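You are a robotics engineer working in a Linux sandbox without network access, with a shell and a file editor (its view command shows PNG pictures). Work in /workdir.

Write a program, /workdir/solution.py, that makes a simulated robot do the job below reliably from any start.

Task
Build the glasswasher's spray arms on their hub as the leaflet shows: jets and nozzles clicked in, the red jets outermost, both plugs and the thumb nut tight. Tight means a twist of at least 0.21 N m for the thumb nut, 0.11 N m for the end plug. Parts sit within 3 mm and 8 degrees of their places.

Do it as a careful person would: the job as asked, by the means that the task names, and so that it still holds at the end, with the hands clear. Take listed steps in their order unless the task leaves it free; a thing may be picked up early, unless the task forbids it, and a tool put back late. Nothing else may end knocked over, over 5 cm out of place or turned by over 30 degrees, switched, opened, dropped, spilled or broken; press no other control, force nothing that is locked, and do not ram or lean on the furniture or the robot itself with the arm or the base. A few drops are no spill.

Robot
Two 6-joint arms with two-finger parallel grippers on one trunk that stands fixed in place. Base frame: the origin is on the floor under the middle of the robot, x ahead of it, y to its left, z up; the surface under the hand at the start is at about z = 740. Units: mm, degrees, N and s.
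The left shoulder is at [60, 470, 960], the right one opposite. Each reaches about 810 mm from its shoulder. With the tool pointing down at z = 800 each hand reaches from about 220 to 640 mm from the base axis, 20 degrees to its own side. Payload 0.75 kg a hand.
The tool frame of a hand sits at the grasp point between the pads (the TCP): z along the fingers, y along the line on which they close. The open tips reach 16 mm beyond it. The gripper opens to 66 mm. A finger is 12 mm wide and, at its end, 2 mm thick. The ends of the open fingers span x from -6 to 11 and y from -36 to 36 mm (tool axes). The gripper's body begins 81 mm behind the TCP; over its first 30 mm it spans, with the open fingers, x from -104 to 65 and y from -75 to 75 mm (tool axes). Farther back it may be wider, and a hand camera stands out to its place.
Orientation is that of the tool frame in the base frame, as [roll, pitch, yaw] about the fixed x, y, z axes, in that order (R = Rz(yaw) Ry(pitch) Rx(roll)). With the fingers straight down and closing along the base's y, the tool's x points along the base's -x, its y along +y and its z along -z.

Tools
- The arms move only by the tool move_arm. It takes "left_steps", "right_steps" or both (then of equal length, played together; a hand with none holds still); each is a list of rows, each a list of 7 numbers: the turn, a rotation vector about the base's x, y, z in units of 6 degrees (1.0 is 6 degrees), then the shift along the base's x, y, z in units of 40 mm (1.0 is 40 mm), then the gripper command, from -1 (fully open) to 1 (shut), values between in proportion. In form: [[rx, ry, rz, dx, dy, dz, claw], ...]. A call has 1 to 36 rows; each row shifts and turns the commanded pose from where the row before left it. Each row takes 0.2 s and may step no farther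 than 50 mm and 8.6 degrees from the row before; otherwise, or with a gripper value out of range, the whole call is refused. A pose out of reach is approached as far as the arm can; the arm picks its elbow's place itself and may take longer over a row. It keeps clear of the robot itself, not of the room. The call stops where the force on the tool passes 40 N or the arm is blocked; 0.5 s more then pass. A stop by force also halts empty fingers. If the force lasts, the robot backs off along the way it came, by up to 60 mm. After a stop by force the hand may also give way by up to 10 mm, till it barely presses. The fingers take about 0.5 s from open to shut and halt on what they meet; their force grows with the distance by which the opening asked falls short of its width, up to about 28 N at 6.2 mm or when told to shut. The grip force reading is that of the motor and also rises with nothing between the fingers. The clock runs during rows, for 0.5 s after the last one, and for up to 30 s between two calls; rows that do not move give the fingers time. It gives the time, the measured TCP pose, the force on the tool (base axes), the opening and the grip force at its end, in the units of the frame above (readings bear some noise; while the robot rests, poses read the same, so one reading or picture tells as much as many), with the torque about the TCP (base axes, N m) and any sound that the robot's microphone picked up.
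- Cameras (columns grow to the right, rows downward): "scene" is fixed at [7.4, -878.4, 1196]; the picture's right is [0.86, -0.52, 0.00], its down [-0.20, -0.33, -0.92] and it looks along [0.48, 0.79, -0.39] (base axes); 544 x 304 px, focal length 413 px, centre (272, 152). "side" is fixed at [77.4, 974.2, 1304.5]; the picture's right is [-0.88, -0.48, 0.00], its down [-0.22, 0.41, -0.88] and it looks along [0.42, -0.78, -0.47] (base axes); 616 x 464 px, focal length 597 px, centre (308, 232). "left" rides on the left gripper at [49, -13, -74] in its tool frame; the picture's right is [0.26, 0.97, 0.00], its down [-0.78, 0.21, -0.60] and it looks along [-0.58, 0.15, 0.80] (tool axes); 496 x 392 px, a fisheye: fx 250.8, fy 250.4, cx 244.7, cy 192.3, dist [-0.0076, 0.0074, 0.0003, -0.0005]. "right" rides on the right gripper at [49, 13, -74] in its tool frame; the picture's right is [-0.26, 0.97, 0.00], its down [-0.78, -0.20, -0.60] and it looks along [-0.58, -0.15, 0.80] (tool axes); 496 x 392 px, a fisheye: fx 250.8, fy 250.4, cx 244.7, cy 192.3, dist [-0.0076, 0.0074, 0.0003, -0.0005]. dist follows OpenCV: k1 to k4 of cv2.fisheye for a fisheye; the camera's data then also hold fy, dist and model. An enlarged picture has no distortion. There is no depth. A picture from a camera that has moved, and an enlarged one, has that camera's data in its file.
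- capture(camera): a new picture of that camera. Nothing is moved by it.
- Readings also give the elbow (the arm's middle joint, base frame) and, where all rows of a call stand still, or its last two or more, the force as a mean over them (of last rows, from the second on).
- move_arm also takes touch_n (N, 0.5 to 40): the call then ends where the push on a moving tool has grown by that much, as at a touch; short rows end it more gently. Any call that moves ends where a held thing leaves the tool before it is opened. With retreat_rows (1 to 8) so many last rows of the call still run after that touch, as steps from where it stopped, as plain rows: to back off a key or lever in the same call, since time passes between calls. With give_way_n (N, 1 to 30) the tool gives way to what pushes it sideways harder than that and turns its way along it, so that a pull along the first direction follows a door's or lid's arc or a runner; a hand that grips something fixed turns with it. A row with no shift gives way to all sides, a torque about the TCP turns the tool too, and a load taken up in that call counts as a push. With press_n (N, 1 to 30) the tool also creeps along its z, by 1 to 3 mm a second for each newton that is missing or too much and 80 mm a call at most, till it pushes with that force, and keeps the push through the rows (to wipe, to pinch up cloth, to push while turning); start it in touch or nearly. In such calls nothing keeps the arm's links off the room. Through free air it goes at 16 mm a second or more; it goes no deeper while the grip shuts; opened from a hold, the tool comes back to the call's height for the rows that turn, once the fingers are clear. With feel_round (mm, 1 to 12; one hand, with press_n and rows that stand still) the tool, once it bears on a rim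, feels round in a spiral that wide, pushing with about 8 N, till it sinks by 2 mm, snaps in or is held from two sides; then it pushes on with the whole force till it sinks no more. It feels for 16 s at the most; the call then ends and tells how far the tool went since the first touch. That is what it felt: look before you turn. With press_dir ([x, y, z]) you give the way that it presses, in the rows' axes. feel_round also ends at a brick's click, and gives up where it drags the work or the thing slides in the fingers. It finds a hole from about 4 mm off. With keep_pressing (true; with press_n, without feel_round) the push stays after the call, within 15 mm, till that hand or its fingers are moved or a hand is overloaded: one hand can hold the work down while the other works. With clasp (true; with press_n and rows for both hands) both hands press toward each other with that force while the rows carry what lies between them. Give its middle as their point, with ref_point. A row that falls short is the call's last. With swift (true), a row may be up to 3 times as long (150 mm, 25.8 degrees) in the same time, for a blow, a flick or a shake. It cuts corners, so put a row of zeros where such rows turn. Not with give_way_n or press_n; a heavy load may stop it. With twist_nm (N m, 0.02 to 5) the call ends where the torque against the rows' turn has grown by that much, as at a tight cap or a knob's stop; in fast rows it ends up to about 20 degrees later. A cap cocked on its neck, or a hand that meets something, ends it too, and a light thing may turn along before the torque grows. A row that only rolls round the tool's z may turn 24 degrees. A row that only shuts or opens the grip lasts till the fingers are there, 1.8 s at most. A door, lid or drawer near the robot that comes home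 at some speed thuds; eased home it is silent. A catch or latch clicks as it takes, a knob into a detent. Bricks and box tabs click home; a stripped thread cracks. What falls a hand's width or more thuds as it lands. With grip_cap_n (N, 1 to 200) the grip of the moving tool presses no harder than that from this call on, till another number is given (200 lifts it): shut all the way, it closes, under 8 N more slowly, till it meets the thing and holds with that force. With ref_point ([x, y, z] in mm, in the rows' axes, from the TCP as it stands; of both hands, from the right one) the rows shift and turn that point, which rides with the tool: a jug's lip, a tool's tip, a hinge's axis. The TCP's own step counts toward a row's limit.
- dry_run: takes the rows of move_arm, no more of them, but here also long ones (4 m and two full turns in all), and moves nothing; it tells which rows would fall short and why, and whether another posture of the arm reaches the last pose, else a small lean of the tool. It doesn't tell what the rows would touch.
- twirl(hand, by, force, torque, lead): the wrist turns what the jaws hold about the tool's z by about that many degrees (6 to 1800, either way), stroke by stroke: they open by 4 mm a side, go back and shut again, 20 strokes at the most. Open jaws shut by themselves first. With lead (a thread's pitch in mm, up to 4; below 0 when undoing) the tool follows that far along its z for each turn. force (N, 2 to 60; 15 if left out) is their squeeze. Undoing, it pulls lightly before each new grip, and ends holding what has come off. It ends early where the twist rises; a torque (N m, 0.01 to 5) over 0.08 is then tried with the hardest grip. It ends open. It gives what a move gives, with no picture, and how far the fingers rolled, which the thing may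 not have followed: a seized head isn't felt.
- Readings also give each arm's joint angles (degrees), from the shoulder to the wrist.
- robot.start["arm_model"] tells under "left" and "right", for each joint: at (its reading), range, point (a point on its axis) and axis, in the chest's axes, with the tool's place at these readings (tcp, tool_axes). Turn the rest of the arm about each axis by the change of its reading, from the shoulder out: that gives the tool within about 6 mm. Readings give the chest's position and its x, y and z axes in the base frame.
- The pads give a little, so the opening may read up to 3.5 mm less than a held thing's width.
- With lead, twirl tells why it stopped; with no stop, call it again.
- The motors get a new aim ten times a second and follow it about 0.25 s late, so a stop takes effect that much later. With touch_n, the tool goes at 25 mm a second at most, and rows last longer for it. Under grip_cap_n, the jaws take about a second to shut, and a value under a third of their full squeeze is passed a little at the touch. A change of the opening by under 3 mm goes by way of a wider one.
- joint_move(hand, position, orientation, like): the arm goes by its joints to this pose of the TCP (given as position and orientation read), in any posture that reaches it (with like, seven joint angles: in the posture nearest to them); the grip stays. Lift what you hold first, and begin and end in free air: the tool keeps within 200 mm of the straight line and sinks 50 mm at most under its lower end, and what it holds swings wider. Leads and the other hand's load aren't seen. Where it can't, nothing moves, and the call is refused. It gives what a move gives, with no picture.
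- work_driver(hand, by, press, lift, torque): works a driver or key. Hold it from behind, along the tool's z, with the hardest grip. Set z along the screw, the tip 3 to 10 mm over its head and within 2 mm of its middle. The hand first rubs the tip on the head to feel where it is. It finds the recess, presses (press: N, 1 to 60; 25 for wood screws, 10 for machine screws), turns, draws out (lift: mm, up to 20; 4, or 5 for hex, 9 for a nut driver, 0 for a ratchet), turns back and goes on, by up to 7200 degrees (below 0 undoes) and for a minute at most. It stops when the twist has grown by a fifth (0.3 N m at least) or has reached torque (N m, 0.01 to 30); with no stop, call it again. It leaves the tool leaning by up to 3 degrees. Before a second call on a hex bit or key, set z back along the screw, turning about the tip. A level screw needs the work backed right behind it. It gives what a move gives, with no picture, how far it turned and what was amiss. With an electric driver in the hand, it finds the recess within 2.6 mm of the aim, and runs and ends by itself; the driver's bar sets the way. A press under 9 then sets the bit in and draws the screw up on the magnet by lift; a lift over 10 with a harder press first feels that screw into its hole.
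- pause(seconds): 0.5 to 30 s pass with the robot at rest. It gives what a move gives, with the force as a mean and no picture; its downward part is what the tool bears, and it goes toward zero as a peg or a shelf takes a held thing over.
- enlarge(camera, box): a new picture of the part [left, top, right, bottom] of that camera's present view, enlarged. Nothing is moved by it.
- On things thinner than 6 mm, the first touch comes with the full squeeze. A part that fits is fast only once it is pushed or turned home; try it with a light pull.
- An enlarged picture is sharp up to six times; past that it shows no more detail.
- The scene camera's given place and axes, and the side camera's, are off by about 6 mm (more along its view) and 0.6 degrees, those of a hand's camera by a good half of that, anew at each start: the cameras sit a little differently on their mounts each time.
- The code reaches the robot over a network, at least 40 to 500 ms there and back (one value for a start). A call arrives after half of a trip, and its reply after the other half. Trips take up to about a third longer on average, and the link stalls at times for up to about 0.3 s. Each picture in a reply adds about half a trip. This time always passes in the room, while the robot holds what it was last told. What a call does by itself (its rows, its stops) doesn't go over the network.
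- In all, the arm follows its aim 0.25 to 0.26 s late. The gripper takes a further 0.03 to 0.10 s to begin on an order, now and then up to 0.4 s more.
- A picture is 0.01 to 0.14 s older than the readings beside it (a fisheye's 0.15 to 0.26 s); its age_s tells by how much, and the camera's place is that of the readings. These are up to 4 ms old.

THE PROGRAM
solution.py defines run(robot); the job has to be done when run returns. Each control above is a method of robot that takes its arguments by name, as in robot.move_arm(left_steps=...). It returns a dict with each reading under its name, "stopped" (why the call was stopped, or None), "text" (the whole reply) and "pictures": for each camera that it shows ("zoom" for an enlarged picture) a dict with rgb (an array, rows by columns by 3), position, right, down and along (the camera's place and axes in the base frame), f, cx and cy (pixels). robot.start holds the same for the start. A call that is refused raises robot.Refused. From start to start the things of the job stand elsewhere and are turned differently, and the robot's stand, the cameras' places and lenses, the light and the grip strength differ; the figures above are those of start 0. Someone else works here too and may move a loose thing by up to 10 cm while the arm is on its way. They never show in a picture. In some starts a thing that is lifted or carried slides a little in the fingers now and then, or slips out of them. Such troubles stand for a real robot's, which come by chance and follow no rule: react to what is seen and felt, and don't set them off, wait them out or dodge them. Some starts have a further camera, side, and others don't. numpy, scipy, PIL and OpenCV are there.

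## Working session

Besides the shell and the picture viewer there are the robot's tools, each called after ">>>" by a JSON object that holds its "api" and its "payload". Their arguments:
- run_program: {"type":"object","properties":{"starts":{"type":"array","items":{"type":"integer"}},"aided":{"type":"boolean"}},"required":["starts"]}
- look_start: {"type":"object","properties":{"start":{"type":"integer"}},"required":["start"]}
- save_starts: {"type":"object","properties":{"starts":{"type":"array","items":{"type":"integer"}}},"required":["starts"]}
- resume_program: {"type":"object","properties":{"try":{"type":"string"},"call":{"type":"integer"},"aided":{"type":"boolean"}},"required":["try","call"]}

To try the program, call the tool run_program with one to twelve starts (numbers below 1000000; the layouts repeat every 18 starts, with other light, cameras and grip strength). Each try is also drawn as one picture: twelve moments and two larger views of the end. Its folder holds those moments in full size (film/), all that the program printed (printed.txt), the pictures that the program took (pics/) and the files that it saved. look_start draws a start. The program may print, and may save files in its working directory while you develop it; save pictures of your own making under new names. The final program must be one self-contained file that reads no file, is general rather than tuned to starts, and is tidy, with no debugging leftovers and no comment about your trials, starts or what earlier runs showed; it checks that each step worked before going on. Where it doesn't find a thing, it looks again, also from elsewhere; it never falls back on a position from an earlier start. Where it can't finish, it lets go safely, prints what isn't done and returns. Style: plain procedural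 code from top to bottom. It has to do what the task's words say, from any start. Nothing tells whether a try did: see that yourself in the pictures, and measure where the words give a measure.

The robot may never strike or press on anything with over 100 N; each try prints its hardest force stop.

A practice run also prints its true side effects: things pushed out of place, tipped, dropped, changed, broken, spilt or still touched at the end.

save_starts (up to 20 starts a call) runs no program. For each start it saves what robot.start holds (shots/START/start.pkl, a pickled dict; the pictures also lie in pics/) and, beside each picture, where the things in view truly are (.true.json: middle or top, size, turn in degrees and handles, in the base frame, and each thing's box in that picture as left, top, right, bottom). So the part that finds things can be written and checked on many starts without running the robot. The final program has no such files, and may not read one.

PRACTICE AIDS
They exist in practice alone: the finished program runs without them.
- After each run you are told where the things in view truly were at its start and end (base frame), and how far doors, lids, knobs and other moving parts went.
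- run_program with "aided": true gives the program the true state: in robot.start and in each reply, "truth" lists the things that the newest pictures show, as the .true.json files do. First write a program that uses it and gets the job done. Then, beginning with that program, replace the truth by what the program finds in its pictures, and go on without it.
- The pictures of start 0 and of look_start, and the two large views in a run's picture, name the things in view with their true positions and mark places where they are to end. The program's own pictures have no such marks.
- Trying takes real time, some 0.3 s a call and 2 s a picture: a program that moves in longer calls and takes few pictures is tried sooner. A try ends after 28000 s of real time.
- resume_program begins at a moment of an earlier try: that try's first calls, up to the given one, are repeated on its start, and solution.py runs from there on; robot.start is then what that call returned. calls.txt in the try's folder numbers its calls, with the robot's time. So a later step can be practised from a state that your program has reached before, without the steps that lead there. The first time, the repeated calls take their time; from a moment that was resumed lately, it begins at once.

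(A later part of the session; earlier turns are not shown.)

View /workdir/dev/fin0.png

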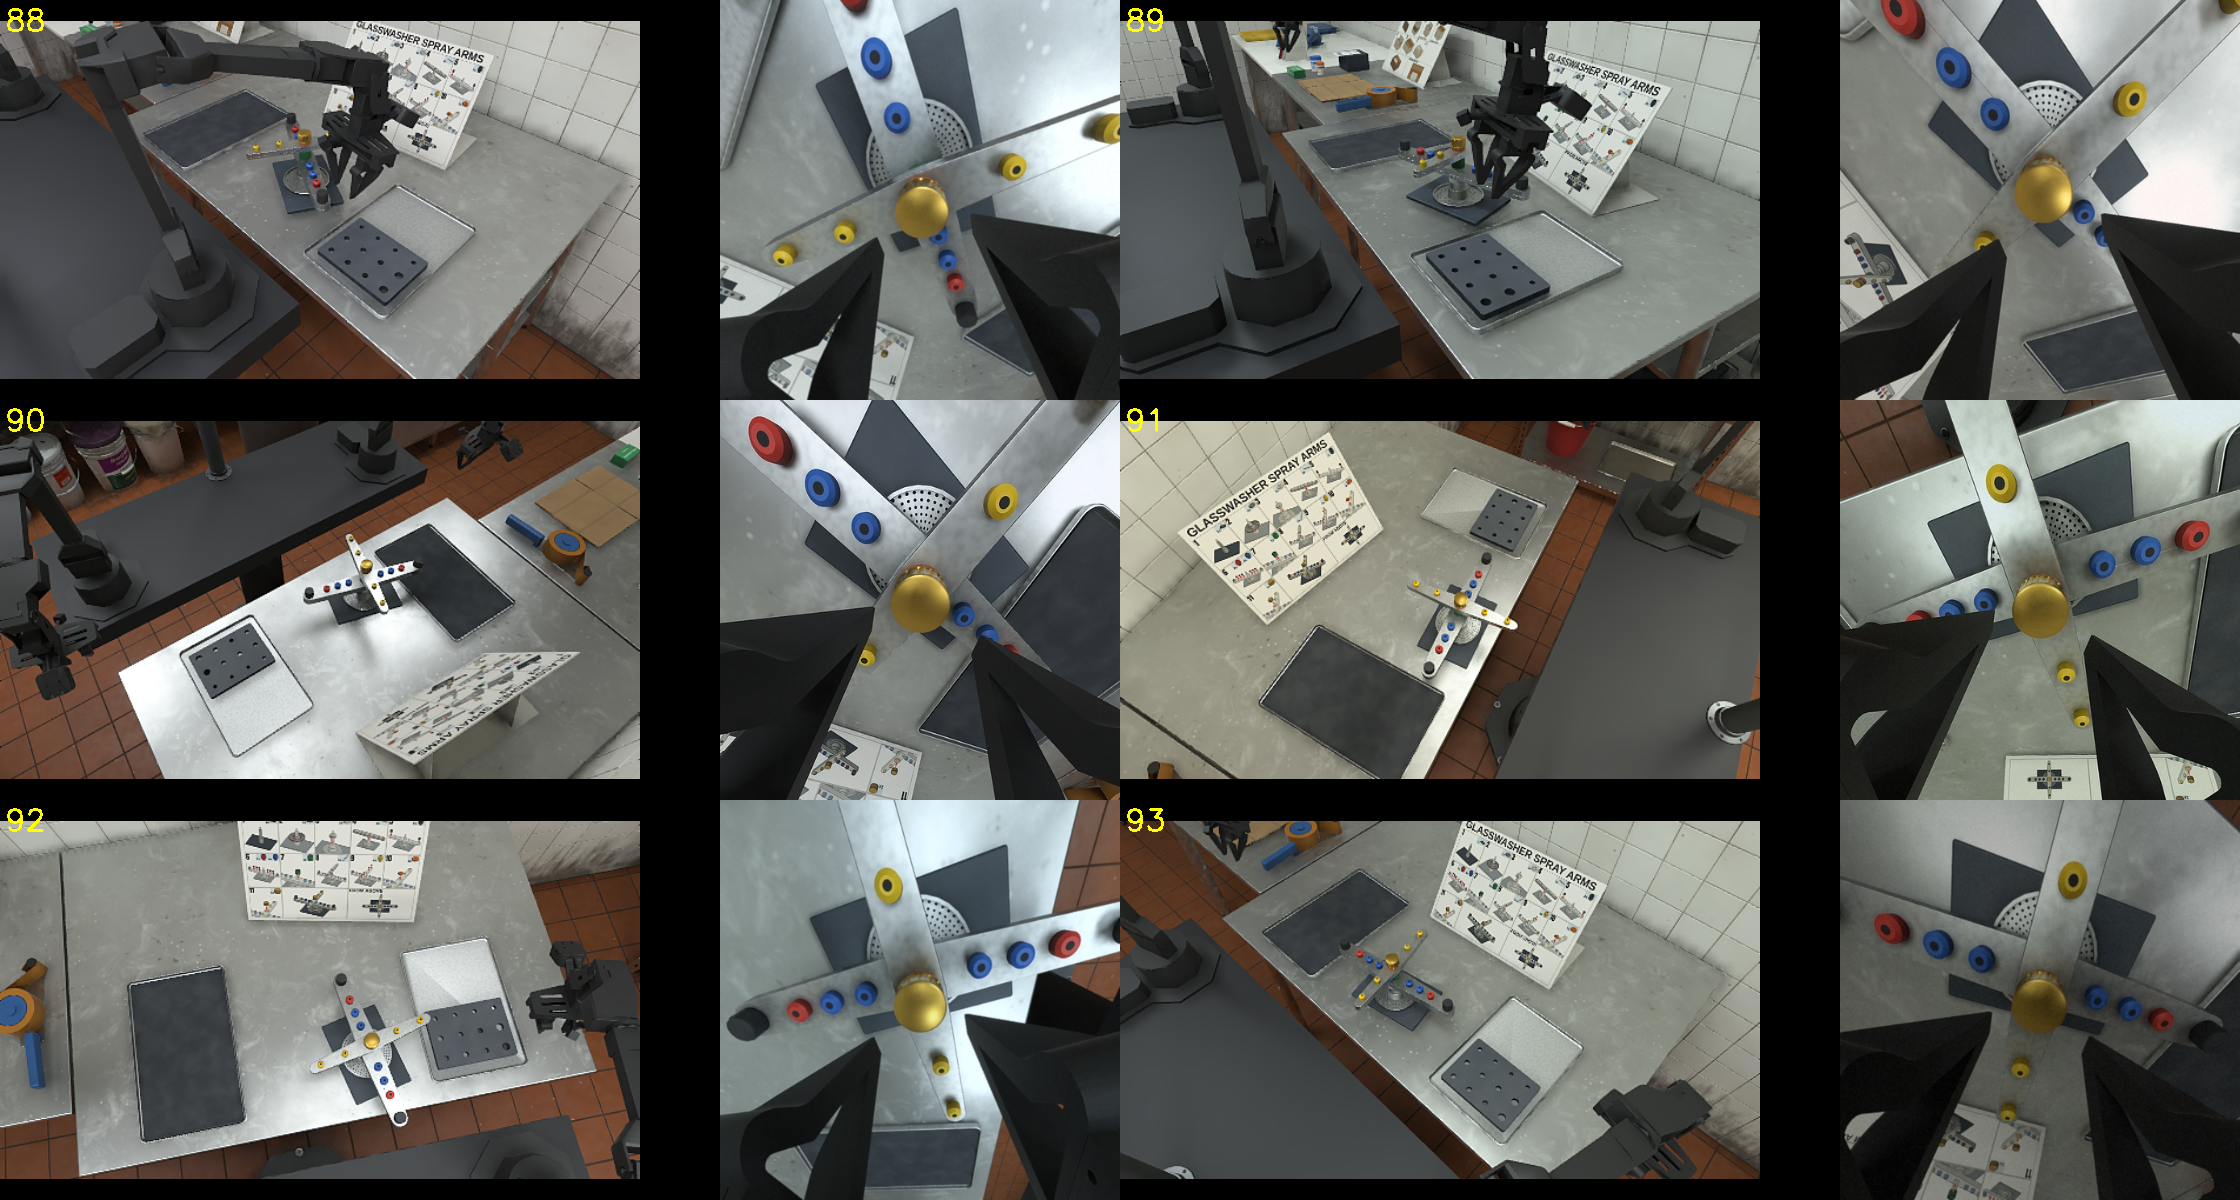

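View /workdir/dev/fin1.png

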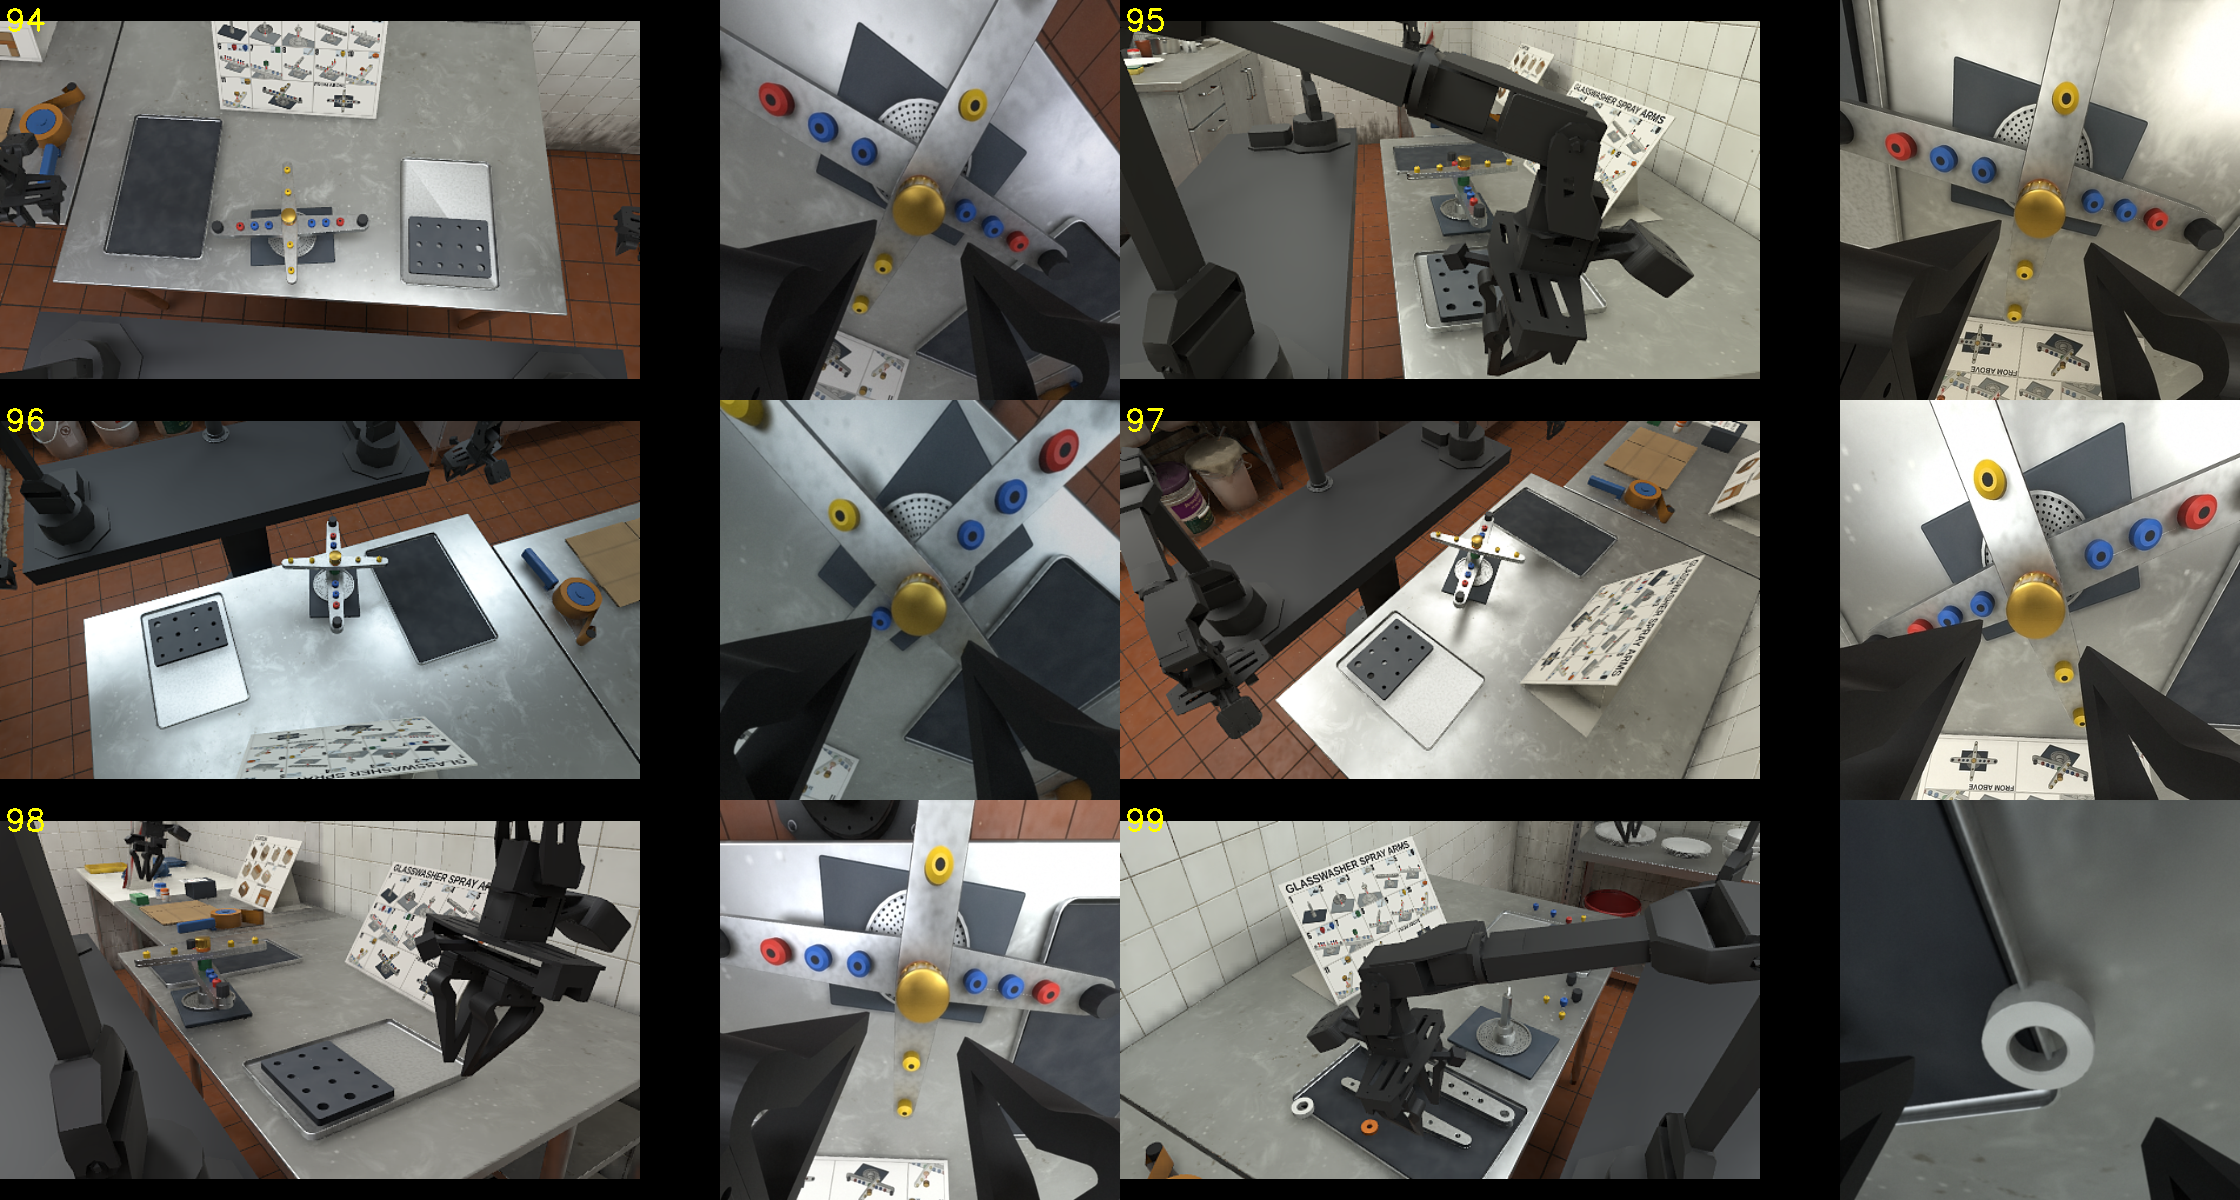

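```bash
cd /workdir && cmp solution.py dev/solution_039.py && echo same && wc -l solution.py && python3 -m py_compile solution.py && echo compiles && grep -n -i -E "open\(|imwrite|pickle|truth|np\.load|np\.save|debug|start [0-9]" solution.py | head -20; ls
```

```text
same
2427 solution.py
compiles
__pycache__
dev
pics
runs
shots
solution.py
start0
```

```bash
cd /workdir && ls runs | tr '\n' ' '; echo; ls runs/039* | head -30; cat shots/9/*.true.json 2>/dev/null | head -5; ls shots/9 shots/9/pics
```

```text
002_start1 003_start0 004_start0 005_start0 007_start0 008_start0 009_start0 009_start1 009_start2 010_start1 011_start0 011_start1 011_start2 012_start0 012_start2 013_start4 014_start0 014_start1 014_start10 014_start11 014_start12 014_start2 014_start3 014_start5 014_start6 014_start7 014_start8 014_start9 015_start13 015_start14 015_start15 015_start16 015_start17 016_start12 016_start14 016_start17 016_start6 017_start12 017_start3 018_start3 019_start3 020_start3 021_start3 022_start1 022_start12 022_start3 023_start1 024_start2 024_start6 024_start9 025_start12 026_start12 027_start12 028_start18 028_start19 028_start20 028_start21 028_start22 028_start23 028_start24 028_start25 028_start26 029_start27 029_start28 029_start29 029_start30 029_start31 029_start32 029_start33 029_start34 029_start35 029_start36 029_start37 029_start40 030_start27 031_start27 032_start27 033_start38 033_start39 033_start41 033_start42 033_start43 033_start44 033_start46 033_start47 033_start48 033_start49 033_start50 033_start51 034_start41 035_start52 035_start53 035_start54 035_start55 035_start56 035_start57 035_start58 035_start59 035_start60 035_start61 035_start62 035_start64 036_start54 036_start55 036_start56 036_start57 036_start65 036_start66 036_start67 036_start68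 036_start69 036_start70 036_start71 036_start76 037_start68 037_start76 037_start77 037_start78 037_start79 037_start80 037_start82 037_start83 037_start84 037_start85 037_start86 037_start87 038_start80 039_start88 039_start89 039_start90 039_start91 039_start92 039_start93 039_start94 039_start95 039_start96 039_start97 039_start98 039_start99 sv0 sv1 sv10 sv11 sv12 sv13 sv14 sv15 sv16 sv17 sv2 sv3 sv4 sv5 sv6 sv7 sv8 sv9 
runs/039_start88:
calls.txt
film
film.png
pics
printed.txt
solution.py

runs/039_start89:
calls.txt
film
film.png
pics
printed.txt
solution.py

runs/039_start90:
calls.txt
film
film.png
pics
printed.txt
solution.py

runs/039_start91:
calls.txt
film
film.png
pics
printed.txt
shots/9:
pics
start.pkl

shots/9/pics:
000_left.json
000_left.png
000_left.true.json
000_right.json
000_right.png
000_right.true.json
000_scene.json
000_scene.png
000_scene.true.json
000_side.json
000_side.png
000_side.true.json
```

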